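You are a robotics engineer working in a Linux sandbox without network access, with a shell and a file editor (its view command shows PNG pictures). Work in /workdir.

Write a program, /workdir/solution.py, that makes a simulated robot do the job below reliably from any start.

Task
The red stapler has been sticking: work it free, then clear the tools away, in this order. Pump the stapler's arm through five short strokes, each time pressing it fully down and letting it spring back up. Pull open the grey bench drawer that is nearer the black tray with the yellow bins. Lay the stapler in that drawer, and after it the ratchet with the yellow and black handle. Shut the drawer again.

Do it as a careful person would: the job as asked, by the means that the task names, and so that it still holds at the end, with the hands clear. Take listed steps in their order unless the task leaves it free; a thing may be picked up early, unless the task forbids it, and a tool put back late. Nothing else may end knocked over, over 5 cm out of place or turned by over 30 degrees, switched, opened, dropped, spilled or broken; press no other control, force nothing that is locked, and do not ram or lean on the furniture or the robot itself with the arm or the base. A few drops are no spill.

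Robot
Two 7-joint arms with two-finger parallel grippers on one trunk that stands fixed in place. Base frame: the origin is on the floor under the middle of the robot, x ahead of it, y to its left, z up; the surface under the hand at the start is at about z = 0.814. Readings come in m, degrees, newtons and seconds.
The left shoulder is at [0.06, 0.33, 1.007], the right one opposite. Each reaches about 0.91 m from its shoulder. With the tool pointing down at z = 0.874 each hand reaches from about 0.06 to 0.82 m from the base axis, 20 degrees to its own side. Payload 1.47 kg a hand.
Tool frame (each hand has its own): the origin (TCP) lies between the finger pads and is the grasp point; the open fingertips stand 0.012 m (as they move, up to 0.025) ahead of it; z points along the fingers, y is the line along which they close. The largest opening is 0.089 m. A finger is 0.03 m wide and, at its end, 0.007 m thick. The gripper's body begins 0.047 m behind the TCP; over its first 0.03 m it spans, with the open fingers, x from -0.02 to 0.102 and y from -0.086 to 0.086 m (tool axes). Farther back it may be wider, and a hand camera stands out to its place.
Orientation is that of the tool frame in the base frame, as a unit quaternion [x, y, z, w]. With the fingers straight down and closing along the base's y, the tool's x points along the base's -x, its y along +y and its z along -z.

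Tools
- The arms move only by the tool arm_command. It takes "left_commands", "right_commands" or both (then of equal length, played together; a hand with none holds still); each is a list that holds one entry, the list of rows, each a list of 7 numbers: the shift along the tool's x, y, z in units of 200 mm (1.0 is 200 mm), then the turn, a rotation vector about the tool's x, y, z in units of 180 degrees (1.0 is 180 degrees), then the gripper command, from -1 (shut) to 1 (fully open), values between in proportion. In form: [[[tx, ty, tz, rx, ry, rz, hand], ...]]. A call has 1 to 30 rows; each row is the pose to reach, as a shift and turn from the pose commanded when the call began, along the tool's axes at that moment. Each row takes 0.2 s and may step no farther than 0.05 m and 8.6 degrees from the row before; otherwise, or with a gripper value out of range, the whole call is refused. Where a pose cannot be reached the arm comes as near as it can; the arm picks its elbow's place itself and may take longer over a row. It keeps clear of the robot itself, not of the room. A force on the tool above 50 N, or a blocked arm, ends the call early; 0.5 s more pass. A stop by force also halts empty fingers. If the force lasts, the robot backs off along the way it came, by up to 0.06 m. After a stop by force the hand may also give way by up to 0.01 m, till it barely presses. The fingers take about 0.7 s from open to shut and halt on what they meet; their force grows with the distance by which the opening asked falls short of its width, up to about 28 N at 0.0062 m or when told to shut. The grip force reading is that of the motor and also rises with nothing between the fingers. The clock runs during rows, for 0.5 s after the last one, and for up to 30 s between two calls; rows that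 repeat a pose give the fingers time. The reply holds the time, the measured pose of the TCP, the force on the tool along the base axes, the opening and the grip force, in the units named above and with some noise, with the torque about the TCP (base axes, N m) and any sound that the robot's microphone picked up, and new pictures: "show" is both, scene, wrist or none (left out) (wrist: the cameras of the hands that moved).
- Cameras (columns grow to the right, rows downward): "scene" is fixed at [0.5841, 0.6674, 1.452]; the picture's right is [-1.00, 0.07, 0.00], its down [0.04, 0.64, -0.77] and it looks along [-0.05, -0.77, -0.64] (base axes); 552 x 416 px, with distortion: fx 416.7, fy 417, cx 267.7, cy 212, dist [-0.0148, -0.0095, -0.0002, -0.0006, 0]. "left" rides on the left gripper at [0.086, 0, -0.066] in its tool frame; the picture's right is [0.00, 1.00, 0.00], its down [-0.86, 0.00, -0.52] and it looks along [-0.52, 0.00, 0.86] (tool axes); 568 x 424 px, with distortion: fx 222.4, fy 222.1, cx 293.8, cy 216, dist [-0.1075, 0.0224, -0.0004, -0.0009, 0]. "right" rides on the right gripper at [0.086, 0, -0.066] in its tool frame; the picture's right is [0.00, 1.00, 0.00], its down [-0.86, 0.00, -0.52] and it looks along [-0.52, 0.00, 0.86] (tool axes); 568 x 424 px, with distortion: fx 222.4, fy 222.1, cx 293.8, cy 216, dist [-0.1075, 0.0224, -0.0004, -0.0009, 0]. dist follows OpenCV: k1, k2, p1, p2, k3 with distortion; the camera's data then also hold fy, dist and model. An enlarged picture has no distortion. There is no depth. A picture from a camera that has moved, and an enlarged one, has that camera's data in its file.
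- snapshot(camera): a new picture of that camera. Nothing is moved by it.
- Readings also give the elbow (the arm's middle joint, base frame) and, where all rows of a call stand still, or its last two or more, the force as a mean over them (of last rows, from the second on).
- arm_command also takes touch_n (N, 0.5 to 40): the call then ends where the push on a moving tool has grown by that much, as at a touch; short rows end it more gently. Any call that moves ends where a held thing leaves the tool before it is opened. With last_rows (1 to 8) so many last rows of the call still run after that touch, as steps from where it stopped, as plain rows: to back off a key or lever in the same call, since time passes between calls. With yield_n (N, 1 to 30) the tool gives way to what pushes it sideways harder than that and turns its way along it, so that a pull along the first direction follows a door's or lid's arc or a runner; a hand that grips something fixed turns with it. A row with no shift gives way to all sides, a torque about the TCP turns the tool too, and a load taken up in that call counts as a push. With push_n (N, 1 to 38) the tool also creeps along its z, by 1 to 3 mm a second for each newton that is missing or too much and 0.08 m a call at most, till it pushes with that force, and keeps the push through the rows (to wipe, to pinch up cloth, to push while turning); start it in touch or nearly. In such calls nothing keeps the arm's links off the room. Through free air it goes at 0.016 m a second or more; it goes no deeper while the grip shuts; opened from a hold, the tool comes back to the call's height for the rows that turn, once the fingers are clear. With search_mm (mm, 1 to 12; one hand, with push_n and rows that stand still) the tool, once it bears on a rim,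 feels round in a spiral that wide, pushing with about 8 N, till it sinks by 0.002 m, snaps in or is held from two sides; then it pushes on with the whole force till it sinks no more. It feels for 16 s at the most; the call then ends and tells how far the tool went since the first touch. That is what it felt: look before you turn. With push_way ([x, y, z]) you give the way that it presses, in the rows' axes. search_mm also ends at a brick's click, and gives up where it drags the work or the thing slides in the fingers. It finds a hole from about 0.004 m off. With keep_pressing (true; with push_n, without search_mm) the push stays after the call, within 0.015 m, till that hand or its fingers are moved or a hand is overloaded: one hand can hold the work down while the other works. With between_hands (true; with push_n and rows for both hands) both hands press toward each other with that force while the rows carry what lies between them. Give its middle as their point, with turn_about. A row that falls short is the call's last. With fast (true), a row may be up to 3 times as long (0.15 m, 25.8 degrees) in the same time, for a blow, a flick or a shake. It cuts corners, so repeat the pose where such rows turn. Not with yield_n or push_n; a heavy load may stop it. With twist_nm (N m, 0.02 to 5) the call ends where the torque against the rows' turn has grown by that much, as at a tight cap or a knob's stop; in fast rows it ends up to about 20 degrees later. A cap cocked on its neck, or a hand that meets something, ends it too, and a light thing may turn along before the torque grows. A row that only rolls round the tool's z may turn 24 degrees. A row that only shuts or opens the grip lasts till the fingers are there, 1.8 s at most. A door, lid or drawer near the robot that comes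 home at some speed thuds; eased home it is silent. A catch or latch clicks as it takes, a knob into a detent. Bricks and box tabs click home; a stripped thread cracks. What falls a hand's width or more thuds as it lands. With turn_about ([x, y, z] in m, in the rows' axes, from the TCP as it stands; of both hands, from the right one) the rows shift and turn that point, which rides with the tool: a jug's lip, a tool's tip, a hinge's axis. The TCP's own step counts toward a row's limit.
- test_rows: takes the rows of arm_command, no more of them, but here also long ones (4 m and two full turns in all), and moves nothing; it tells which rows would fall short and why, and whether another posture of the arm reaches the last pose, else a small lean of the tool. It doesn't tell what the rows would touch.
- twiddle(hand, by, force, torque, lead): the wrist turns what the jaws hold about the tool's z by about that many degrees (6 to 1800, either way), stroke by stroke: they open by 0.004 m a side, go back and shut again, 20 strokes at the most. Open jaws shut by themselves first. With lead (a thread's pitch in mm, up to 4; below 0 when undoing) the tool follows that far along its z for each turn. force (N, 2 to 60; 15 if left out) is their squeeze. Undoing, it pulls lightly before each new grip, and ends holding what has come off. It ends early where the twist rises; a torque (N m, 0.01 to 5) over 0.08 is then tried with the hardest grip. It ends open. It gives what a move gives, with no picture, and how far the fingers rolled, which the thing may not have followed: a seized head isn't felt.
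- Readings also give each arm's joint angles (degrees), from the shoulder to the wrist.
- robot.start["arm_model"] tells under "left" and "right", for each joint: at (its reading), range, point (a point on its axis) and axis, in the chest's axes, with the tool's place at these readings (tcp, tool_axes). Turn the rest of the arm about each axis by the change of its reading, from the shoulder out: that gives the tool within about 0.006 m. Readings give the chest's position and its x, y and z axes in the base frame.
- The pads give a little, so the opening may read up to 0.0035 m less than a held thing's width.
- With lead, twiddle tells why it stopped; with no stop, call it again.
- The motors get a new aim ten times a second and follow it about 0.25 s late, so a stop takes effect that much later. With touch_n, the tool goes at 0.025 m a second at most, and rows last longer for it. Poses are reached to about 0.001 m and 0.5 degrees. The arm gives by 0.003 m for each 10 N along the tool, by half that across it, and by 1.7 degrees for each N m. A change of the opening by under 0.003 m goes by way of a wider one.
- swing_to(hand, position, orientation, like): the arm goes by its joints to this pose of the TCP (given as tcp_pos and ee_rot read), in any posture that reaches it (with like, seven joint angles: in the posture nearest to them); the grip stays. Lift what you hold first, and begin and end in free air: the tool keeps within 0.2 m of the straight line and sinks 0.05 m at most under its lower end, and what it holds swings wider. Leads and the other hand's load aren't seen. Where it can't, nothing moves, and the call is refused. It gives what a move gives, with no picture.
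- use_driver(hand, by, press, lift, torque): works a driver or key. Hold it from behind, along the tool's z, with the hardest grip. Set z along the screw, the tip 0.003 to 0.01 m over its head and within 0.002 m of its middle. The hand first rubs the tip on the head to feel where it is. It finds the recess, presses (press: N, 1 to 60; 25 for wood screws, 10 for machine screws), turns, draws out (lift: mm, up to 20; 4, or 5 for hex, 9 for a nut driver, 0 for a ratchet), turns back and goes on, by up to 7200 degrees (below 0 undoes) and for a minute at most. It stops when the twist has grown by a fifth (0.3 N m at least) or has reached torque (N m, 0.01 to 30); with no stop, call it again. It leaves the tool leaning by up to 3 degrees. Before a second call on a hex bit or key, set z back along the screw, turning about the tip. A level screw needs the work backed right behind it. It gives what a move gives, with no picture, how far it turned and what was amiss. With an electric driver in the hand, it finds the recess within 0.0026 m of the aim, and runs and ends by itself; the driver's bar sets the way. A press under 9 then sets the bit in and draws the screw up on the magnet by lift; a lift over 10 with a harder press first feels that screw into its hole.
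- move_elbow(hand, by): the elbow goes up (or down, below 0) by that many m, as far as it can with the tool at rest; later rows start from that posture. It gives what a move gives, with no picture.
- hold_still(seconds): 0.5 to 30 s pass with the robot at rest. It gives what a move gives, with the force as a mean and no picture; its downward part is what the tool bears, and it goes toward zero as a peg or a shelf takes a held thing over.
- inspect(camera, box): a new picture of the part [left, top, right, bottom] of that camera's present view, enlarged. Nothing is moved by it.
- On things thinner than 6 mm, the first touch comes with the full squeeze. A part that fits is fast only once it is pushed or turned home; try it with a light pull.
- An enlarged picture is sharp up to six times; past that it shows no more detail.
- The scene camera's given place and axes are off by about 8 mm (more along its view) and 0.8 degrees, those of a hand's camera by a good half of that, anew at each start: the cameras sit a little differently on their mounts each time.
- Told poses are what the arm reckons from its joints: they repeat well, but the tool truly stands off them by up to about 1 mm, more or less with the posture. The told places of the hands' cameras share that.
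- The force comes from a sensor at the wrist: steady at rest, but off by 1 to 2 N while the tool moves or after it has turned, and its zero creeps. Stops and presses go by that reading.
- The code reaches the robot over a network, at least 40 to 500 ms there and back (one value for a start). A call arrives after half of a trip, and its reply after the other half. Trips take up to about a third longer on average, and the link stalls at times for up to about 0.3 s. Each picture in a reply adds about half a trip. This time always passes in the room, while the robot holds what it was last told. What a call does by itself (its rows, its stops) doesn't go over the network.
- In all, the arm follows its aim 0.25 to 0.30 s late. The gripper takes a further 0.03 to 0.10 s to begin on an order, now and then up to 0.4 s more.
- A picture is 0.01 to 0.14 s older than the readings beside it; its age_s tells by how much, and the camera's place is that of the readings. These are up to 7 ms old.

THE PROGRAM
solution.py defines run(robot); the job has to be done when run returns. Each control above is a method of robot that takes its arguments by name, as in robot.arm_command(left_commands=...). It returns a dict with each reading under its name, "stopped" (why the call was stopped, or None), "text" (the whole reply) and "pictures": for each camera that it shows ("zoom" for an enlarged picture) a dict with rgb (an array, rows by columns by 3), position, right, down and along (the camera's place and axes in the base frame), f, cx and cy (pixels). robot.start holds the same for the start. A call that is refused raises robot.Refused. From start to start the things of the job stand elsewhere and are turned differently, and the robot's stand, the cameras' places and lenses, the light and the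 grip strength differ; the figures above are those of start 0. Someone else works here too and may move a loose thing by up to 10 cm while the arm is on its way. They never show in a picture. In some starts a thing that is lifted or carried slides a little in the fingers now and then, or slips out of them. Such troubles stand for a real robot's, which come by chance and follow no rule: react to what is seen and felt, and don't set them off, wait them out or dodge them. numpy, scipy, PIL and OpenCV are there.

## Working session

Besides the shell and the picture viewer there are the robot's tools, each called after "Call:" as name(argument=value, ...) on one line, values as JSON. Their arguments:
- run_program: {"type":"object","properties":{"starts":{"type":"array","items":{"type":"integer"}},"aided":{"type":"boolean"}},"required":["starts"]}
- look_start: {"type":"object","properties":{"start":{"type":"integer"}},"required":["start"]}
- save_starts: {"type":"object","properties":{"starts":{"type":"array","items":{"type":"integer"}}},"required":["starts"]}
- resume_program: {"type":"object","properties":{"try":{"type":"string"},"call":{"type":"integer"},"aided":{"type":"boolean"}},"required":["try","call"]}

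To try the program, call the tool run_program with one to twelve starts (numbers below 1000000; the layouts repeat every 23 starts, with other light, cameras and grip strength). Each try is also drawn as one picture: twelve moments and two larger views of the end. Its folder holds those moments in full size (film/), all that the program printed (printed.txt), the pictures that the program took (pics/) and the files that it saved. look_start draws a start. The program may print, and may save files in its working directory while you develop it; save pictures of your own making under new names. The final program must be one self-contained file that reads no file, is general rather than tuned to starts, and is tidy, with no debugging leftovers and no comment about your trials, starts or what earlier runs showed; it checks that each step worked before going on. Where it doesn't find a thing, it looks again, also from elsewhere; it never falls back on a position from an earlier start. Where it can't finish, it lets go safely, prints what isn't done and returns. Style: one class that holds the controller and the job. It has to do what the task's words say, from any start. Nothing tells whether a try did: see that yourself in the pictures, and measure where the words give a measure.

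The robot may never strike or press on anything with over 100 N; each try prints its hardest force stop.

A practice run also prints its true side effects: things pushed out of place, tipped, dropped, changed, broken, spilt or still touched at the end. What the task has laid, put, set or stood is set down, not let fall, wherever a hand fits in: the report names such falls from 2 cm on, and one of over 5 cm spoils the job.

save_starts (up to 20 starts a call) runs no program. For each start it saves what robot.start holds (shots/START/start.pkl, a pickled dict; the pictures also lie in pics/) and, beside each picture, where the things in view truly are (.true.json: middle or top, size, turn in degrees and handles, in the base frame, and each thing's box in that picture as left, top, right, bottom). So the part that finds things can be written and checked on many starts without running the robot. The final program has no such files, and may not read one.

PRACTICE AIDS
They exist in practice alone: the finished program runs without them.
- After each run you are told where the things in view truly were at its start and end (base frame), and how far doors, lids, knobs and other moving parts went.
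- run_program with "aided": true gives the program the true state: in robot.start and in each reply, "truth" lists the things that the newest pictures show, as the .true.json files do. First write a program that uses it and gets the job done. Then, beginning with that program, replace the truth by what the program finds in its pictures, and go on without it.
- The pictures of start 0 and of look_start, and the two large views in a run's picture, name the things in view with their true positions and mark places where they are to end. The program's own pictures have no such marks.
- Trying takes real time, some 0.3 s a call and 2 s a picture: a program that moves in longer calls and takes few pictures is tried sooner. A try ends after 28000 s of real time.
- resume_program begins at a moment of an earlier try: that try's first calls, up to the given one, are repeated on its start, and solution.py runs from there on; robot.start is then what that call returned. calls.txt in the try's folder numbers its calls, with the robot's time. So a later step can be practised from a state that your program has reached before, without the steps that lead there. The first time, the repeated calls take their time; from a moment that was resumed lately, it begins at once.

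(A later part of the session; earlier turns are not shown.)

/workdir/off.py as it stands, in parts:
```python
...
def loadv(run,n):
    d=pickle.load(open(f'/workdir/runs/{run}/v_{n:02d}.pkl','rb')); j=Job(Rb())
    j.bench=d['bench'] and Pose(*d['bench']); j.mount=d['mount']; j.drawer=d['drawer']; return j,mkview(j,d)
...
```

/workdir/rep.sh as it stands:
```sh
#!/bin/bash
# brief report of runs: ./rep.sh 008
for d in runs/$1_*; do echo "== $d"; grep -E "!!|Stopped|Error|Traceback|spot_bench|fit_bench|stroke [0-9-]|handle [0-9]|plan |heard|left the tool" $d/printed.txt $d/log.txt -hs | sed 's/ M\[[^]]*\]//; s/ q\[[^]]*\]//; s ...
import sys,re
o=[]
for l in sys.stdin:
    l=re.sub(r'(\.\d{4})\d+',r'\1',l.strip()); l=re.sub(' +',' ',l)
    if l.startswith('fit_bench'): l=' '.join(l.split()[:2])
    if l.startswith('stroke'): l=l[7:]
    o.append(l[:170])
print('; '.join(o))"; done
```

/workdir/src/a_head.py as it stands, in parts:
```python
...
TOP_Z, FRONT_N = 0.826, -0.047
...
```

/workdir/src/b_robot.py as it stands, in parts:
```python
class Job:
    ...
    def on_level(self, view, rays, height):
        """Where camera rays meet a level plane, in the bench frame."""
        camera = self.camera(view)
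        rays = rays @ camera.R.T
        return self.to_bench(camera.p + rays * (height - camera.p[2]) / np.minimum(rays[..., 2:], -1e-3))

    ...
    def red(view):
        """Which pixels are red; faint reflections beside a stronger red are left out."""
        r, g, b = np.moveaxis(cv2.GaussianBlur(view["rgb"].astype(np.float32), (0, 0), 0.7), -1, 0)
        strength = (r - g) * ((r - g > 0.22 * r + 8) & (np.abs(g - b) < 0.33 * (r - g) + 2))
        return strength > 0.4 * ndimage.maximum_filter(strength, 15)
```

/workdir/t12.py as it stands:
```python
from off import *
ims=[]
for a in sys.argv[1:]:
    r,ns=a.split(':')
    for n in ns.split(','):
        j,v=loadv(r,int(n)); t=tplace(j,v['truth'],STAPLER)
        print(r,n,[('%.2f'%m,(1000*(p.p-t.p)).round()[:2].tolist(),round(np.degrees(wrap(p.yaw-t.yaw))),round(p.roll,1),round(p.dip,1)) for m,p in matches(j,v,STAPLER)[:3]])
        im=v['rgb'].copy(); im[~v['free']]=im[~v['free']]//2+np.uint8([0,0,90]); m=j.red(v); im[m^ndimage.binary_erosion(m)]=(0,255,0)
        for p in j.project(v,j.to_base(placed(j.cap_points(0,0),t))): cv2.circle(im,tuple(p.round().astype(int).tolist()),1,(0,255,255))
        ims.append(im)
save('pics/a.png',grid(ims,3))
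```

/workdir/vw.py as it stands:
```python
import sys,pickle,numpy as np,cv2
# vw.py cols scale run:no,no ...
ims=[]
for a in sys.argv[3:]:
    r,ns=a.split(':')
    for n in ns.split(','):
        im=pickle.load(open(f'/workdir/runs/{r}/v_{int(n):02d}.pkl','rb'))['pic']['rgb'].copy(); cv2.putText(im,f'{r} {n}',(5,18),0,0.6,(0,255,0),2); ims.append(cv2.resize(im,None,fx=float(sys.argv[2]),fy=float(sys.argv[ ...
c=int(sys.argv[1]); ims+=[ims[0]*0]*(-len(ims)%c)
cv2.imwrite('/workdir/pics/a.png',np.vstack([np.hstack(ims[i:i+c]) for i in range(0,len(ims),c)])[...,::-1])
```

Call:
run_program(starts=[43,44,33,27,24,25], aided=true)

```text
start 43: the program ran to its end; ended at 153 s after 92 calls; force stops 0; side effects: none; picture: runs/009_start43/film.png
truly, at the start (base frame, m): stapler arm middle [0.882, -0.09, 0.867], turned to -0.0 degrees (shut 0.0, open 9.0); right bench drawer middle [0.706, 0.081, 0.679], slid to 0.0 (shut 0.0, open 0.36); stapler middle [0.883, -0.09, 0.842], turned 171.0 degrees; ratchet middle [0.805, -0.188, 0.842], turned -10.0 degrees; scale power key middle [0.622, 0.04, 0.869], slid to -0.0 (shut 0.0, open 0.002); tare key middle [0.622, 0.0, 0.869], slid to -0.0 (shut 0.0, open 0.002); parts scale middle [0.725, 0.115, 0.863], turned -90.0 degrees
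truly, at the end (base frame, m): stapler arm middle [0.882, -0.09, 0.867], turned to -0.0 degrees (shut 0.0, open 9.0); right bench drawer middle [0.706, 0.081, 0.679], slid to 0.0 (shut 0.0, open 0.36); stapler middle [0.883, -0.09, 0.842], turned 171.0 degrees; nut middle [0.63, 0.523, 0.844], turned 25.0 degrees; print key middle [0.655, 0.655, 0.901], slid to -0.0 (shut 0.0, open 0.002); nut middle [0.652, 0.565, 0.844], turned -21.0 degrees; nut middle [0.658, 0.532, 0.844], turned 2.0 degrees; nut middle [0.664, 0.504, 0.844], turned -90.0 degrees; steel parts dish middle [0.66, 0.535, 0.847], turned -90.0 degrees; nut middle [0.686, 0.519, 0.844], turned -67.0 degrees; nut middle [0.69, 0.546, 0.844], turned -44.0 degrees
truly, parts that move: stapler arm turns from 0 (shut) to 9 (open) degrees: -0 at the start, -0 to -0 on the way, -0 at the end; right bench drawer slides from 0 (shut) to 360 (open) mm: 0 at the start, 0 to 0 on the way, 0 at the end; scale power key slides from 0 (shut) to 2 (open) mm: -0 at the start, -0 to -0 on the way, -0 at the end; tare key slides from 0 (shut) to 2 (open) mm: -0 at the start, -0 to -0 on the way, -0 at the end; print key slides from 0 (shut) to 2 (open) mm: -0 at the start, -0 to -0 on the way, -0 at the end; remote power key slides from 0 (shut) to 2 (open) mm: -0 at the start, -0 to -0 on the way, -0 at the end; down key slides from 0 (shut) to 2 (open) mm: -0 at the start, -0 to -0 on the way, -0 at the end; lift key slides from 0 (shut) to 2 (open) mm: -0 at the start, -0 to -0 on the way, -0 at the end

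start 44: the program ran to its end; ended at 232 s after 103 calls; force stops 0; side effects: none; picture: runs/009_start44/film.png
truly, at the start (base frame, m): stapler arm middle [0.805, -0.231, 0.867], turned to -0.0 degrees (shut 0.0, open 9.0); right bench drawer middle [0.945, 0.018, 0.679], slid to 0.0 (shut 0.0, open 0.36); stapler middle [0.806, -0.232, 0.842], turned 128.0 degrees; ratchet middle [0.557, -0.187, 0.842], turned -134.0 degrees; parts bin middle [0.568, -0.45, 0.877], turned -135.0 degrees; parts bin middle [0.449, -0.568, 0.877], turned -134.0 degrees
truly, at the end (base frame, m): stapler arm middle [0.951, -0.126, 0.69], turned to -0.0 degrees (shut 0.0, open 9.0); right bench drawer middle [0.945, 0.018, 0.679], slid to -0.0 (shut 0.0, open 0.36); parts bin middle [0.449, -0.568, 0.877], turned -134.0 degrees; parts bin middle [0.568, -0.45, 0.877], turned -135.0 degrees
truly, parts that move: stapler arm turns from 0 (shut) to 9 (open) degrees: -0 at the start, -0 to 0.6 on the way, -0 at the end; right bench drawer slides from 0 (shut) to 360 (open) mm: 0 at the start, 0 to 343 on the way, -0 at the end; tare key slides from 0 (shut) to 2 (open) mm: -0 at the start, -0 to -0 on the way, -0 at the end; remote power key slides from 0 (shut) to 2 (open) mm: -0 at the start, -0 to -0 on the way, -0 at the end; down key slides from 0 (shut) to 2 (open) mm: -0 at the start, -0 to -0 on the way, -0 at the end; lift key slides from 0 (shut) to 2 (open) mm: -0 at the start, -0 to -0 on the way, -0 at the end; come key slides from 0 (shut) to 2 (open) mm: -0 at the start, -0 to -0 on the way, -0 at the end; scale power key slides from 0 (shut) to 2 (open) mm: -0 at the start, -0 to -0 on the way, -0 at the end

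start 33: the program ran to its end; ended at 257 s after 117 calls; force stops 0; side effects: none; picture: runs/009_start33/film.png
truly, at the start (base frame, m): stapler arm middle [0.836, -0.107, 0.867], turned to -0.0 degrees (shut 0.0, open 9.0); right bench drawer middle [0.706, 0.181, 0.679], slid to 0.0 (shut 0.0, open 0.36); stapler middle [0.835, -0.108, 0.842], turned 40.0 degrees; ratchet middle [0.695, -0.261, 0.842], turned -34.0 degrees; scale power key middle [0.622, 0.14, 0.869], slid to -0.0 (shut 0.0, open 0.002); tare key middle [0.622, 0.1, 0.869], slid to -0.0 (shut 0.0, open 0.002)
truly, at the end (base frame, m): right bench drawer middle [0.706, 0.181, 0.679], slid to 0.0 (shut 0.0, open 0.36); nut middle [0.63, 0.623, 0.844], turned 25.0 degrees; bolt middle [0.658, 0.457, 0.839], turned 66.0 degrees; nut middle [0.664, 0.604, 0.844], turned -90.0 degrees; nut middle [0.658, 0.632, 0.844], turned 2.0 degrees; steel parts dish middle [0.66, 0.635, 0.847], turned -90.0 degrees
truly, parts that move: stapler arm turns from 0 (shut) to 9 (open) degrees: -0 at the start, -0 to 1.1 on the way, -0 at the end; right bench drawer slides from 0 (shut) to 360 (open) mm: 0 at the start, 0 to 218.8 on the way, 0 at the end; scale power key slides from 0 (shut) to 2 (open) mm: -0 at the start, -0 to -0 on the way, -0 at the end; tare key slides from 0 (shut) to 2 (open) mm: -0 at the start, -0 to -0 on the way, -0 at the end; remote power key slides from 0 (shut) to 2 (open) mm: -0 at the start, -0 to -0 on the way, -0 at the end; down key slides from 0 (shut) to 2 (open) mm: -0 at the start, -0 to -0 on the way, -0 at the end; lift key slides from 0 (shut) to 2 (open) mm: -0 at the start, -0 to -0 on the way, -0 at the end; come key slides from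 0 (shut) to 2 (open) mm: -0 at the start, -0 to -0 on the way, -0 at the end

start 27: the program ran to its end; ended at 236 s after 101 calls; force stops 0; side effects: none; picture: runs/009_start27/film.png
truly, at the start (base frame, m): stapler arm middle [0.919, -0.38, 0.867], turned to -0.0 degrees (shut 0.0, open 9.0); right bench drawer middle [0.91, -0.018, 0.679], slid to 0.0 (shut 0.0, open 0.36); stapler middle [0.917, -0.38, 0.842], turned -5.0 degrees; ratchet middle [0.65, -0.242, 0.842], turned 70.0 degrees; parts bin middle [0.414, -0.603, 0.877], turned -134.0 degrees; parts bin middle [0.533, -0.486, 0.877], turned -135.0 degrees
truly, at the end (base frame, m): right bench drawer middle [0.91, -0.018, 0.679], slid to -0.0 (shut 0.0, open 0.36); parts bin middle [0.414, -0.603, 0.877], turned -134.0 degrees; parts bin middle [0.533, -0.486, 0.877], turned -135.0 degrees
truly, parts that move: stapler arm turns from 0 (shut) to 9 (open) degrees: -0 at the start, -0 to 0.5 on the way, -0 at the end; right bench drawer slides from 0 (shut) to 360 (open) mm: 0 at the start, 0 to 345.7 on the way, -0 at the end; tare key slides from 0 (shut) to 2 (open) mm: -0 at the start, -0 to -0 on the way, -0 at the end; scale power key slides from 0 (shut) to 2 (open) mm: -0 at the start, -0 to -0 on the way, -0 at the end; remote power key slides from 0 (shut) to 2 (open) mm: -0 at the start, -0 to -0 on the way, -0 at the end; down key slides from 0 (shut) to 2 (open) mm: -0 at the start, -0 to -0 on the way, -0 at the end; lift key slides from 0 (shut) to 2 (open) mm: -0 at the start, -0 to -0 on the way, -0 at the end; come key slides from 0 (shut) to 2 (open) mm: -0 at the start, -0 to -0 on the way, -0 at the end

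start 24: the program ran to its end; ended at 231 s after 105 calls; force stops 0; side effects: none; picture: runs/009_start24/film.png
truly, at the start (base frame, m): stapler arm middle [0.722, -0.348, 0.867], turned to -0.0 degrees (shut 0.0, open 9.0); right bench drawer middle [0.945, -0.053, 0.679], slid to 0.0 (shut 0.0, open 0.36); stapler middle [0.723, -0.348, 0.842], turned 172.0 degrees; ratchet middle [0.627, -0.21, 0.842], turned 38.0 degrees; parts bin middle [0.449, -0.638, 0.877], turned -134.0 degrees; parts bin middle [0.568, -0.521, 0.877], turned -135.0 degrees
truly, at the end (base frame, m): stapler arm middle [0.946, -0.195, 0.69], turned to -0.0 degrees (shut 0.0, open 9.0); right bench drawer middle [0.945, -0.053, 0.679], slid to -0.0 (shut 0.0, open 0.36); parts bin middle [0.449, -0.638, 0.877], turned -134.0 degrees; parts bin middle [0.568, -0.521, 0.877], turned -135.0 degrees
truly, parts that move: stapler arm turns from 0 (shut) to 9 (open) degrees: -0 at the start, -0 to -0 on the way, -0 at the end; right bench drawer slides from 0 (shut) to 360 (open) mm: 0 at the start, 0 to 343.2 on the way, -0 at the end; tare key slides from 0 (shut) to 2 (open) mm: -0 at the start, -0 to -0 on the way, -0 at the end; scale power key slides from 0 (shut) to 2 (open) mm: -0 at the start, -0 to -0 on the way, -0 at the end; remote power key slides from 0 (shut) to 2 (open) mm: -0 at the start, -0 to -0 on the way, -0 at the end; down key slides from 0 (shut) to 2 (open) mm: -0 at the start, -0 to -0 on the way, -0 at the end; lift key slides from 0 (shut) to 2 (open) mm: -0 at the start, -0 to -0 on the way, -0 at the end; come key slides from 0 (shut) to 2 (open) mm: -0 at the start, -0 to -0 on the way, -0 at the end

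start 25: the program ran to its end; ended at 250 s after 115 calls; force stops 0; side effects: none; picture: runs/009_start25/film.png
truly, at the start (base frame, m): stapler arm middle [0.764, -0.137, 0.867], turned to -0.0 degrees (shut 0.0, open 9.0); right bench drawer middle [0.981, -0.018, 0.679], slid to 0.0 (shut 0.0, open 0.36); stapler middle [0.763, -0.136, 0.842], turned -15.0 degrees; ratchet middle [0.627, -0.28, 0.842], turned 147.0 degrees; parts bin middle [0.484, -0.603, 0.877], turned -134.0 degrees; parts bin middle [0.603, -0.486, 0.877], turned -135.0 degrees
truly, at the end (base frame, m): stapler arm middle [0.965, -0.17, 0.69], turned to -0.0 degrees (shut 0.0, open 9.0); right bench drawer middle [0.981, -0.018, 0.679], slid to -0.0 (shut 0.0, open 0.36); parts bin middle [0.484, -0.603, 0.877], turned -134.0 degrees; parts bin middle [0.603, -0.486, 0.877], turned -135.0 degrees
truly, parts that move: stapler arm turns from 0 (shut) to 9 (open) degrees: -0 at the start, -0 to -0 on the way, -0 at the end; right bench drawer slides from 0 (shut) to 360 (open) mm: 0 at the start, 0 to 345.8 on the way, -0 at the end; tare key slides from 0 (shut) to 2 (open) mm: -0 at the start, -0 to -0 on the way, -0 at the end; scale power key slides from 0 (shut) to 2 (open) mm: -0 at the start, -0 to -0 on the way, -0 at the end; remote power key slides from 0 (shut) to 2 (open) mm: -0 at the start, -0 to -0 on the way, -0 at the end; down key slides from 0 (shut) to 2 (open) mm: -0 at the start, -0 to -0 on the way, -0 at the end; lift key slides from 0 (shut) to 2 (open) mm: -0 at the start, -0 to -0 on the way, -0 at the end; come key slides from 0 (shut) to 2 (open) mm: -0 at the start, -0 to -0 on the way, -0 at the end
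```

```bash
cd /workdir && ./rep.sh 009 | cut -c1-1500; sed -n 1,200p runs/009_start43/log.txt | grep -n -A22 "FETCH" | head -40 | cut -c1-260
```

```text
== runs/009_start24
spot_bench 2.52; fit_bench 125; fit_bench 383; 0.0150; 0.0160; 0.0166; 0.0161; 0.0159; handle 11 0.0095 None was 0.0 true 0.0; handle 12 0.3541 0.0095 was 0.3436 true 0.3432; plan x-0.007 [ 0.17 -0. -0.98] [-0.1 0.043] 345.0 h 0.896 4.6s; plan x0.032 [ 0.34 0. -0.94] [-0.1 0.204] 15.0 h 0.871 1.9s; handle 21 0.3536 0.0095 was 0.3436 true 0.3432; handle 22 0.0083 0.0095 was 0.0003 true -0.0
== runs/009_start25
spot_bench 2.38; fit_bench 122; fit_bench 373; 0.0141; 0.0141; 0.0144; 0.0147; 0.0151; handle 11 0.0070 None was 0.0 true 0.0; handle 12 0.3490 0.0070 was 0.3450 true 0.3458; plan x-0.003 [-0.34 0. -0.94] [-0.12 0.05] 150.0 h 0.871 5.4s; plan x0.039 [-0.17 0. -0.98] [-0.1 0.211] 195.0 h 0.871 2.8s; !! TROUBLE the fingers did not get round the ratchet; plan x0.039 [-0.17 0. -0.98] [-0.1 0.211] 195.0 h 0.931 2.6s; handle 23 0.3495 0.0070 was 0.3450 true 0.3458; 109 t238.5 l shut_drawer/slide_drawer n28 [0.001 0.0045 0.7032] w0.0115 heard: thud STOP stopped in row 19 (left hand): touch; handle 24 0.0070 0.0070 was 0.0 true -0.0
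== runs/009_start27
spot_bench 2.56; fit_bench 107; fit_bench 419; 0.0177; 0.0189; 0.0191; 0.0186; 0.0167; handle 11 0.0080 None was 0.0 true 0.0; handle 12 0.3545 0.0080 was 0.3460 true 0.3457; plan x0.004 [-0.64 0. -0.77] [-0. 0.078] 180.0 h 0.871 4.0s; plan x0.039 [-0.17 0. -0.98] [-0.08 0.022] 165.0 h 0.931 1.1s; handle 21 0.3540 0.0080 was 0.3460 true 0.3457; 95 t225.4 l shut_drawer/slide_drawer n28 [0.0008 0.0043 0.7032] w0.0116 heard: thud STOP stopped in row 20 (left hand): touch; handle 22 0.0085 0.0080 was 0.0 true -0.0
== runs/009_start33
spot_bench 2.22; fit_bench 105; fit_bench 403; 0.0148; 0.0154; 0.0179; 0.0176; 0.0162; handle 11 -0.0004 None was 0.0 true 0.0; handle 12 0.2191 -0.0004 was 0.2191 true 0.2188; plan x-0.002 [-0.5 0. -0.87] [0.04 0.022] 60.0 h 0.871 5.1s; plan x0.035 [ 0.17 0. -0.98] [-0.1 0.078] 195.0 h 0.976 0.3s; handle 23 0.2186 -0.0004 was 0.2191 true 0.2187; handle 24 -0.0004 -0.0004 was 1.3144e-05 true 0.0
== runs/009_start43
spot_bench 2.28; fit_bench 107; fit_bench 438; plan FETCH (array([-0.0266, -0.002 , 0.0332]), array([ 0.5 , 0.15, -0.85]), array([0. , 0.13, 0. ])); !! TROUBLE the stapler is no longer where it was; plan FETCH (array([-0.0266, -0.002 , 0.0332]), array([ 0.5 , 0.15, -0.85]), array([0. , 0.13, 0. ])); !! TROUBLE the stapler is no longer where it was; plan FETCH (array([-0.0266, -0.002 , 0.0332]), array([ 0.5 , 0.15, -0.85]), array([0. , 0.13, 0. ])); !! TROUBLE the stapler is no longer where it was; plan FETCH (array([-0.0266, -0.002 , 0.0332]), array([ 0.5 , 0.15, -0.85]), array([0. , 0.13, 0. ])); !! TROUBLE the stapler is no longer where it was; plan FETCH (array([-0.0266, -0.002 , 0.0332]), array([ 0.5 , 0.15, -0.85]), array([0. , 0.13, 0. ])); !! TROUBLE the stapler is no longer where it was; plan FETCH (array([-0.0266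, -0.002 , 0.0332]), array([ 0.5 , 0.15, -0.85]), array([0. , 0.13, 0. ])); !! TROUBLE the stapler is no longer where it was; Stopped, since the stapler is no longer where it was. Not done: pump the stapler; open the drawer; lay the stapler in the drawer; lay the ratchet in the drawer; shut the 
== runs/009_start44
spot_bench 2.39; fit_bench 122; fit_bench 367; 0.0181; 0.0168; 0.0167; 0.0166; 0.0176; handle 11 0.0085 None was 0.0 true 0.0; handle 12 0.3520 0.0085 was 0.3435 true 0.343; plan x-0.010 [ 0.34 0.1 -0.93] [-0.1 0.036] 330.0 h 0.871 6.3s; plan x0.039 [-0.17 0. -0.98] [-0.1 0.204] 195.0 h 0.871 1.5s; handle 21 0.3475 0.0085 was 0.3435 true 0.343; 97 t220.6 l shut_drawer/slide_drawer n29 [0.0018 0.0057 0.7037] w0.0116 heard: thud STOP stopped in row 19 (left hand): touch; handle 22 0.0086 0.0085 was 0.0011 true -0.0
19:   plan FETCH (array([-0.0266, -0.002 ,  0.0332]), array([ 0.5 ,  0.15, -0.85]), array([0.  , 0.13, 0.  ]))
20-12 t28.3 r take_hold/set_fingers n2 [-0.2863 -0.3163  0.9404] F[0.3, -0.5, 1.2] M[-0.02, 0.1, 0.07] w0.0661 q[-3, 53, 4, 56, 48, 59, -55] 
21-      in hand [ 14.   0. 162.] tilt 0 z [0.826, 0.858] arm -0.0 gf 0.1
22-13 t29.2 r line_up/travel n1 [-0.2863 -0.3163  0.9404] F[0.5, -0.5, 1.4] M[-0.05, 0.13, 0.07] w0.0661 q[-3, 53, 4, 56, 48, 59, -55] 
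23-14 t30.9 r line_up/travel n4 [-0.2868 -0.3165  1.0365] F[0.5, -0.4, 1.4] M[-0.06, 0.13, 0.08] w0.0661 q[-3, 53, 4, 42, 44, 69, -45] 
24-15 t33.9 r travel/swing n0 [-0.1776 -0.3214  1.0363] F[0.5, -0.3, -0.2] M[0.0, 0.04, 0.03] w0.0661 q[19, 53, -2, 38, -5, 58, -148] 
25-16 t35.5 r line_up/travel n4 [-0.172  -0.3411  0.9295] F[0.5, -0.3, 0.5] M[-0.01, 0.08, 0.04] w0.0661 q[19, 60, -2, 44, -6, 45, -147] 
26-17 t36.6 r line_up/travel n1 [-0.1685 -0.3502  0.929 ] F[0.6, -0.3, -0.4] M[0.02, 0.04, 0.04] w0.0661 q[18, 67, -1, 31, -6, 51, -148] 
27-   see 5 stapler None true (array([-0.1724, -0.3774,  0.826 ]), np.float64(-1.7289770578623573), 0)
28-!! TROUBLE the stapler is no longer where it was
29-19 t38.1 r look_at/travel n1 [-0.1718 -0.3408  0.928 ] F[0.6, -0.7, 0.0] M[0.07, 0.06, 0.07] w0.0661 q[19, 59, -1, 45, -6, 44, -147] 
30-20 t39.8 r look_at/travel n4 [-0.1763 -0.3216  1.0362] F[0.2, -0.2, -0.4] M[0.0, 0.01, 0.01] w0.0661 q[18, 53, 0, 38, -6, 58, -148] 
31-21 t43.0 r travel/swing n0 [-0.2865 -0.3136  1.0359] F[0.5, -0.5, 1.0] M[-0.01, 0.11, 0.07] w0.0661 q[-3, 51, 4, 46, 44, 67, -46] 
32-22 t44.8 r look_at/travel n4 [-0.2859 -0.3134  0.9406] F[0.6, -0.3, 1.1] M[-0.03, 0.1, 0.08] w0.0661 q[-4, 52, 6, 58, 47, 58, -55] 
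33-23 t45.8 r look_at/travel n1 [-0.2862 -0.3135  0.9409] F[0.6, -0.3, 1.2] M[-0.05, 0.12, 0.08] w0.0661 q[-4, 52, 6, 58, 48, 57, -56] 
34-24 t47.4 r look_at/set_fingers n2 [-0.2861 -0.3134  0.9409] F[0.5, -0.3, 1.2] M[-0.05, 0.11, 0.07] w0.0887 q[-4, 52, 6, 58, 48, 57, -56] 
35-   see 6 stapler [-0.1712 -0.3769  0.826 ] -99 roll 0.0 dip 0.00 trust 0.60 err [1.2 0.5 0. ] -0.0
36:   plan FETCH (array([-0.0266, -0.002 ,  0.0332]), array([ 0.5 ,  0.15, -0.85]), array([0.  , 0.13, 0.  ]))
37-26 t49.6 r take_hold/set_fingers n2 [-0.286  -0.3134  0.9409] F[0.6, -0.3, 1.2] M[-0.04, 0.12, 0.07] w0.0661 q[-4, 52, 6, 58, 48, 57, -56] 
38-      in hand [ 15.   2. 163.] tilt 0 z [0.826, 0.858] arm -0.0 gf 0.2
39-27 t50.5 r line_up/travel n1 [-0.2861 -0.3134  0.9409] F[0.4, -0.3, 1.3] M[-0.05, 0.12, 0.06] w0.0661 q[-4, 52, 6, 58, 48, 57, -56] 
40-28 t52.4 r line_up/travel n4 [-0.2862 -0.3139  1.0355] F[0.5, -0.4, 1.3] M[-0.02, 0.14, 0.09] w0.0661 q[-4, 51, 5, 46, 44, 67, -46] 
41-29 t55.3 r travel/swing n0 [-0.1777 -0.3214  1.037 ] F[0.5, -0.2, 0.0] M[0.01, 0.06, 0.03] w0.0661 q[18, 53, 0, 39, -7, 57, -148] 
42-30 t57.0 r line_up/travel n4 [-0.1716 -0.3409  0.928 ] F[0.4, 0.3, -0.4] M[-0.06, 0.04, -0.02] w0.0661 q[18, 60, 0, 44, -8, 45, -146] 
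43-31 t58.1 r line_up/travel n1 [-0.1696 -0.3501  0.9298] F[0.4, -0.2, -0.3] M[0.0, 0.03, 0.01] w0.0661 q[18, 66, 1, 32, -8, 50, -147] 
44-   see 7 stapler None true (array([-0.1724, -0.3774,  0.826 ]), np.float64(-1.7289770578623573), 0)
45-!! TROUBLE the stapler is no longer where it was
46-33 t59.6 r look_at/travel n1 [-0.1695 -0.35    0.9297] F[0.5, -0.2, -0.3] M[0.0, 0.04, 0.02] w0.0661 q[18, 66, 1, 32, -8, 50, -147] 
47-34 t61.1 r look_at/travel n4 [-0.1776 -0.3214  1.0352] F[0.5, -0.3, -0.5] M[0.03, 0.04, 0.03] w0.0661 q[18, 53, 2, 40, -8, 57, -148] 
48-35 t64.2 r travel/swing n0 [-0.2859 -0.3132  1.036 ] F[0.6, -0.4, 1.2] M[-0.02, 0.13, 0.09] w0.0661 q[-4, 51, 4, 46, 44, 67, -45] 
49-36 t66.0 r look_at/travel n4 [-0.2868 -0.3135  0.9399] F[0.6, -0.6, 1.2] M[-0.01, 0.13, 0.1] w0.0661 q[-2, 52, 3, 57, 50, 59, -56] 
50-37 t67.0 r look_at/travel n1 [-0.2867 -0.3138  0.9414] F[0.5, -0.3, 1.3] M[-0.06, 0.12, 0.05] w0.0661 q[-2, 52, 3, 57, 49, 59, -56] 
51-38 t68.6 r look_at/set_fingers n2 [-0.2862 -0.3139  0.9414] F[0.4, -0.4, 1.2] M[-0.04, 0.12, 0.07] w0.0887 q[-2, 52, 3, 58, 49, 58, -56] 
52-   see 8 stapler [-0.1714 -0.3767  0.826 ] -99 roll 0.0 dip 0.00 trust 0.60 err [1.  0.7 0. ] -0.0
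53:   plan FETCH (array([-0.0266, -0.002 ,  0.0332]), array([ 0.5 ,  0.15, -0.85]), array([0.  , 0.13, 0.  ]))
54-40 t70.7 r take_hold/set_fingers n2 [-0.2862 -0.3138  0.9414] F[0.5, -0.5, 1.3] M[-0.04, 0.13, 0.07] w0.0661 q[-2, 52, 3, 58, 49, 58, -56] 
55-      in hand [ 16.   0. 163.] tilt 0 z [0.826, 0.858] arm -0.0 gf 0.1
56-41 t71.7 r line_up/travel n1 [-0.2862 -0.3138  0.9414] F[0.4, -0.4, 1.2] M[-0.04, 0.12, 0.06] w0.0661 q[-2, 52, 3, 58, 49, 58, -56] 
57-42 t73.5 r line_up/travel n4 [-0.2868 -0.3136  1.0361] F[0.6, -0.4, 1.2] M[-0.03, 0.12, 0.08] w0.0661 q[-3, 51, 2, 46, 46, 68, -46] 
58-43 t76.4 r travel/swing n0 [-0.1782 -0.3211  1.0357] F[0.3, -0.3, -0.4] M[0.01, 0.02, 0.03] w0.0661 q[19, 53, -2, 39, -4, 57, -149] 
```

```bash
cd /workdir && grep -B10 -A4 "TROUBLE" runs/009_start25/log.txt | cut -c1-230 | sed 's/ q\[[^]]*\]//;s/ M\[[^]]*\]//'; grep -h -E "carry|set_down|in hand" runs/009_start33/log.txt runs/009_start27/log.txt| cut -c1-200 | sed 's/ q\[[^]]*\]//;s/ M\[[^]]*\]//' | paste -sd' ' | sed 's/  */ /g; s/ gf [0-9.]*/\n/g'
```

```text
77 t161.3 r line_up/travel n7 [-0.4438 -0.0988  0.9242] F[0.2, 0.3, 0.8] w0.0435 
   see 19 ratchet [-0.4356 -0.1366  0.826 ] 102 roll 0.0 dip 0.00 trust 0.60 err [-0.5 -0.8  0. ] 0.4
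79 t165.1 r take_hold/take_hold n14 [-0.4442 -0.0981  0.8549] F[0.5, -0.3, -0.1] w0.0435 
      in hand [122.  21.  35.] tilt 0 z [0.826, 0.858] arm -0.0 gf 0.0
80 t166.6 r take_hold/set_fingers n2 [-0.4442 -0.0981  0.8551] F[0.2, -0.2, -0.3] w0.0 
      in hand [122.  21.  35.] tilt 0 z [0.826, 0.858] arm -0.0 gf 19.1
81 t168.0 r take_hold/set_fingers n2 [-0.4442 -0.0981  0.8551] F[0.1, -0.4, -0.3] w0.0442 
      in hand [122.  21.  35.] tilt 0 z [0.826, 0.858] arm -0.0 gf 0.0
82 t169.7 r take_hold/take_hold n5 [-0.4442 -0.0991  0.9238] F[0.2, -0.2, 0.0] w0.0442 
      in hand [109.  21. 103.] tilt 0 z [0.826, 0.858] arm -0.0 gf 0.1
!! TROUBLE the fingers did not get round the ratchet
83 t171.8 r look_at/travel n7 [-0.4838 -0.0965  1.0146] F[-0.4, 0.0, -0.3] w0.0442 
84 t173.2 r look_at/set_fingers n2 [-0.4836 -0.0965  1.0145] F[-0.2, -0.2, 0.0] w0.089 
   see 20 ratchet [-0.4379 -0.2286  0.826 ] 99 roll 0.0 dip 0.00 trust 0.60 err [-0.  -2.3  0. ] -0.1
   plan x0.039 [-0.17  0.   -0.98] [-0.1    0.211] 195.0 h 0.931 2.6s
 in hand [ 16. 2. 165.] tilt 0 z [0.826, 0.858] arm -0.0
 in hand [-9. 1. 12.] tilt 0 z [0.826, 0.858] arm -0.0
 in hand [-9. 1. 11.] tilt 0 z [0.826, 0.858] arm -0.0
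 67 t144.2 r lay_in/carry n30 [-0.0429 0.0381 0.8988] F[0.4, -0.1, -2.2] w0.0379 in hand [-9. -0. 11.] tilt 0 z [0.868, 0.901] arm -0.0
 68 t145.9 r lay_in/carry n5 [0.0565 0.0504 0.9012] F[0.2, 0.0, -2.4] w0.0379 in hand [-9. -1. 11.] tilt 0 z [0.871, 0.903] arm -0.0
 69 t149.5 r lay_in/carry n14 [0.0571 0.0515 0.7485] F[0.1, 0.1, -1.8] w0.0379 in hand [-8. -0. 11.] tilt 1 z [0.718, 0.751] arm -0.0
 70 t153.6 r lay_in/carry n17 [0.0386 0.0207 0.7136] F[0.2, 0.3, -2.5] w0.0379 in hand [-9. -1. 12.] tilt 0 z [0.683, 0.716] arm -0.0
 71 t156.5 r set_down/shift n16 [0.0389 0.0201 0.6887] F[0.2, 0.0, -2.3] w0.0379 STOP stopped in row 11 (right hand): touch in hand [-8. 0. 11.] tilt 7 z [0.65, 0.699] arm 1.1
 72 t158.0 r set_down/shift n8 [0.0388 0.0208 0.6879] F[0.0, -0.2, -2.3] w0.0379 STOP stopped in row 4 (right hand): touch in hand [-7. -0. 12.] tilt 7 z [0.649, 0.699] arm 1.1
 73 t159.2 r set_down/set_fingers n2 [0.0392 0.0209 0.6884] F[0.2, 0.8, 1.4] w0.0496 in hand [-9. 1. 13.] tilt 7 z [0.648, 0.699] arm 0.5
 75 t163.3 r lay_in/carry n10 [0.0568 0.0506 0.9005] F[0.0, -0.3, -0.2] w0.0491 in hand [-84. 2. 214.] tilt 7 z [0.648, 0.698] arm -0.0
 in hand [ 11. 1. 180.] tilt 0 z [0.826, 0.858] arm -0.0
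 in hand [37. 0. 6.] tilt 0 z [0.826, 0.858] arm -0.0
 in hand [37. 0. 6.] tilt 0 z [0.826, 0.858] arm -0.0
 90 t195.8 r lay_in/carry n30 [-0.1805 0.0311 1.0026] F[0.3, -0.1, -2.0] w0.0153 in hand [39. -0. 8.] tilt 2 z [0.969, 1.008] arm -0.0
 91 t197.1 r lay_in/carry n3 [-0.1338 0.0683 1.0046] F[0.6, 0.0, -1.7] w0.0153 in hand [39. 1. 8.] tilt 1 z [0.971, 1.009] arm -0.0
 92 t202.4 r lay_in/carry n23 [-0.1322 0.0707 0.7475] F[0.4, 0.1, -2.1] w0.0153 in hand [41. 1. 10.] tilt 3 z [0.71, 0.753] arm -0.0
 93 t205.2 r lay_in/carry n10 [-0.134 0.0688 0.7128] F[0.1, 0.1, -2.3] w0.0153 in hand [41. 1. 9.] tilt 3 z [0.675, 0.718] arm -0.0
 94 t208.0 r set_down/shift n16 [-0.1338 0.0688 0.6863] F[0.0, -0.2, -2.5] w0.0153 STOP stopped in row 11 (right hand): touch in hand [44. 0. 14.] tilt 0 z [0.649, 0.681] arm -0.0
 95 t209.3 r set_down/shift n7 [-0.1337 0.0687 0.6864] F[-0.2, 0.4, -2.2] w0.0153 STOP stopped in row 3 (right hand): touch in hand [44. 0. 14.] tilt 0 z [0.649, 0.682] arm -0.0
 96 t210.6 r set_down/set_fingers n2 [-0.1337 0.0686 0.6864] F[-0.1, 0.3, -0.1] w0.0276 in hand [44. 0. 14.] tilt 0 z [0.649, 0.681] arm -0.0
 98 t215.4 r lay_in/carry n14 [-0.1342 0.0704 1.0051] F[0.0, 0.1, -0.2] w0.0276 in hand [ 98. 1. 328.] tilt 0 z [0.649, 0.681] arm -0.0
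 in hand [ 15. -5. 162.] tilt 0 z [0.826, 0.858] arm -0.0
 in hand [-7. -1. 18.] tilt 0 z [0.826, 0.858] arm 0.1
 in hand [-6. -0. 18.] tilt 0 z [0.826, 0.858] arm 0.5
 59 t133.6 r lay_in/carry n30 [-0.165 0.0316 0.9049] F[-0.1, 0.4, -2.5] w0.0367 in hand [-7. -0. 18.] tilt 1 z [0.871, 0.904] arm 0.5
 60 t137.2 r lay_in/carry n11 [-0.0039 0.0799 0.9054] F[-0.1, 0.0, -2.3] w0.0367 in hand [-7. -0. 17.] tilt 0 z [0.872, 0.904] arm 0.4
 61 t140.6 r lay_in/carry n14 [-0.0041 0.077 0.7528] F[-0.1, 0.2, -2.2] w0.0367 in hand [-7. -1. 18.] tilt 1 z [0.719, 0.752] arm 0.4
 62 t143.2 r lay_in/carry n10 [-0.0049 0.0782 0.7182] F[0.0, 0.0, -2.2] w0.0367 in hand [-6. -0. 17.] tilt 1 z [0.684, 0.717] arm 0.4
 63 t146.8 r set_down/shift n16 [-0.0039 0.0775 0.6829] F[0.3, 0.0, -2.1] w0.0367 STOP stopped in row 15 (right hand): touch in hand [-7. -0. 18.] tilt 1 z [0.649, 0.682] arm 0.5
 64 t148.8 r set_down/set_fingers n2 [-0.0045 0.078 0.6829] F[-0.6, -0.4, 0.9] w0.049 in hand [-6. 0. 18.] tilt 0 z [0.649, 0.681] arm 0.4
 66 t152.8 r lay_in/carry n9 [-0.0035 0.0775 0.907 ] F[0.2, 0.3, 0.2] w0.049 in hand [-151. 2. 189.] tilt 0 z [0.649, 0.681] arm -0.0
 in hand [ 14. -7. 185.] tilt 0 z [0.826, 0.858] arm -0.0
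 in hand [35. 0. 20.] tilt 0 z [0.826, 0.858] arm -0.0
 in hand [35. -1. 20.] tilt 1 z [0.826, 0.859] arm -0.0
 77 t179.9 r lay_in/carry n30 [-0.2161 0.0155 0.9594] F[1.0, -0.2, -2.0] w0.0156 in hand [35. -1. 20.] tilt 0 z [0.929, 0.963] arm -0.0
 78 t182.1 r lay_in/carry n7 [-0.1167 0.0339 0.959 ] F[0.8, 0.5, -2.3] w0.0156 in hand [36. -0. 20.] tilt 1 z [0.929, 0.963] arm -0.0
 79 t186.5 r lay_in/carry n19 [-0.1187 0.0322 0.7464] F[0.6, 0.0, -2.6] w0.0156 in hand [36. 0. 20.] tilt 1 z [0.717, 0.75] arm -0.0
 80 t189.1 r lay_in/carry n10 [-0.1179 0.0309 0.7124] F[0.1, 0.2, -2.2] w0.0156 in hand [35. -1. 20.] tilt 1 z [0.682, 0.716] arm -0.0
 81 t192.6 r set_down/shift n16 [-0.1175 0.0316 0.6784] F[-0.5, -0.3, -1.5] w0.0156 STOP stopped in row 14 (right hand): touch in hand [35. -0. 20.] tilt 1 z [0.649, 0.682] arm -0.0
 82 t193.9 r set_down/set_fingers n2 [-0.1175 0.0316 0.6784] F[-0.4, -0.1, 0.0] w0.0272 in hand [35. -0. 20.] tilt 0 z [0.649, 0.681] arm -0.0
 84 t198.1 r lay_in/carry n12 [-0.117 0.0321 0.9606] F[0.1, -0.4, -0.3] w0.0272 in hand [-14. 1. 298.] tilt 0 z [0.649, 0.681] arm -0.0
```

```bash
cd /workdir && python3 vw.py 3 0.9 009_start24:20 009_start25:22 009_start27:20 009_start33:22 009_start44:20 009_start43:5
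```

```text
(no output)
```

View /workdir/pics/a.png

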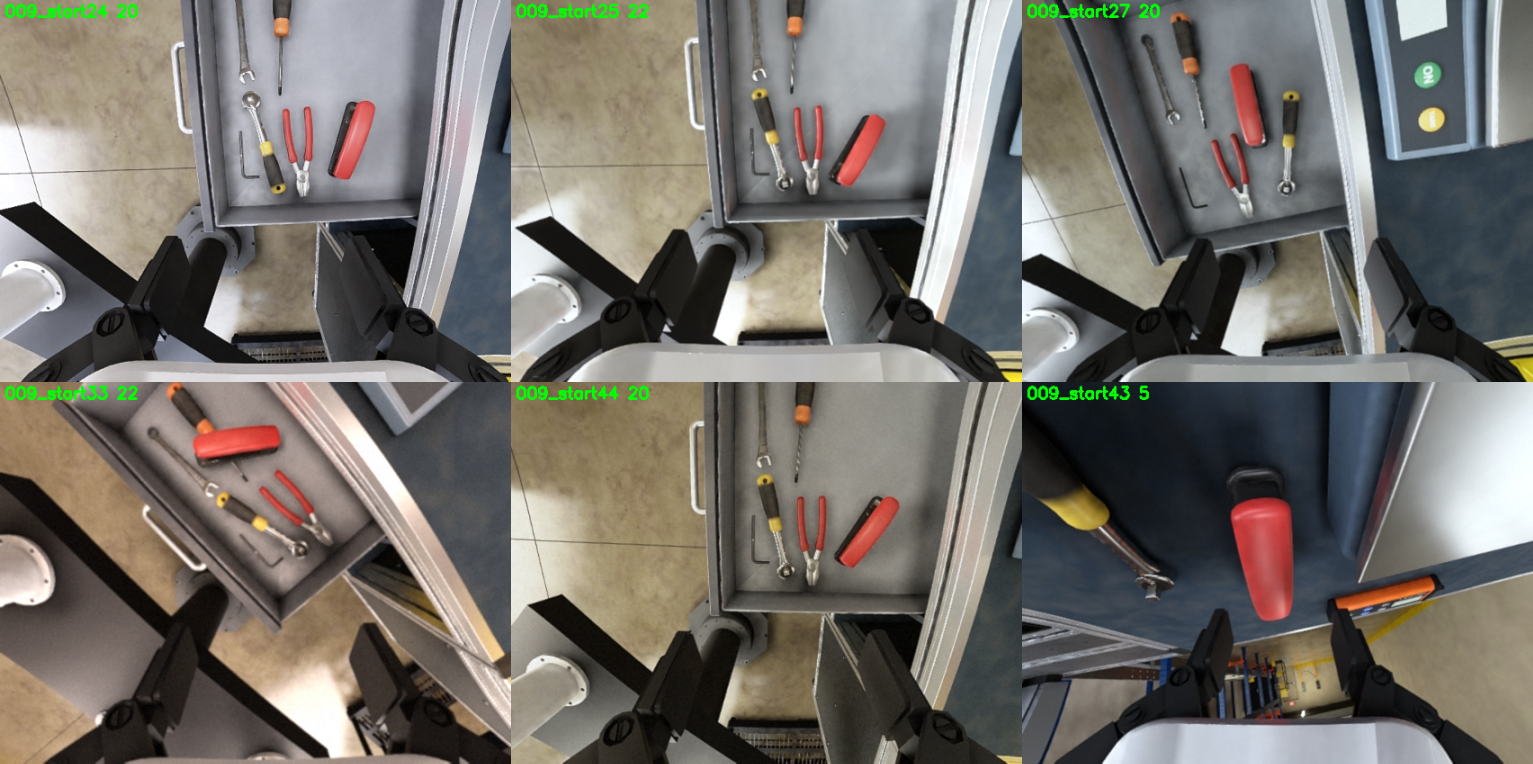

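```bash
cd /workdir && python3 t12.py 009_start43:5,7 && python3 - <<'E'
import sys; sys.path.insert(0,'/workdir')
from off import *
j,view=loadv('009_start43',5)
mask = cv2.morphologyEx(j.red(view).astype(np.uint8), cv2.MORPH_OPEN, np.ones((3, 3), np.uint8))
for contour in cv2.findContours(mask, cv2.RETR_EXTERNAL, cv2.CHAIN_APPROX_NONE)[0]:
    hull = cv2.convexHull(contour); outline = view["rays"][hull[:, 0, 1], hull[:, 0, 0]]
    flat = j.on_level(view, outline, TOP_Z + 0.04)[:, :2]
    if len(contour)>100: print(cv2.minAreaRect(flat.astype(np.float32)))
E
```

```text
009_start43 5 []
009_start43 7 []
((-0.17593224346637726, -0.3985178768634796), (0.20476044714450836, 0.042525243014097214), 80.68893432617188)
```

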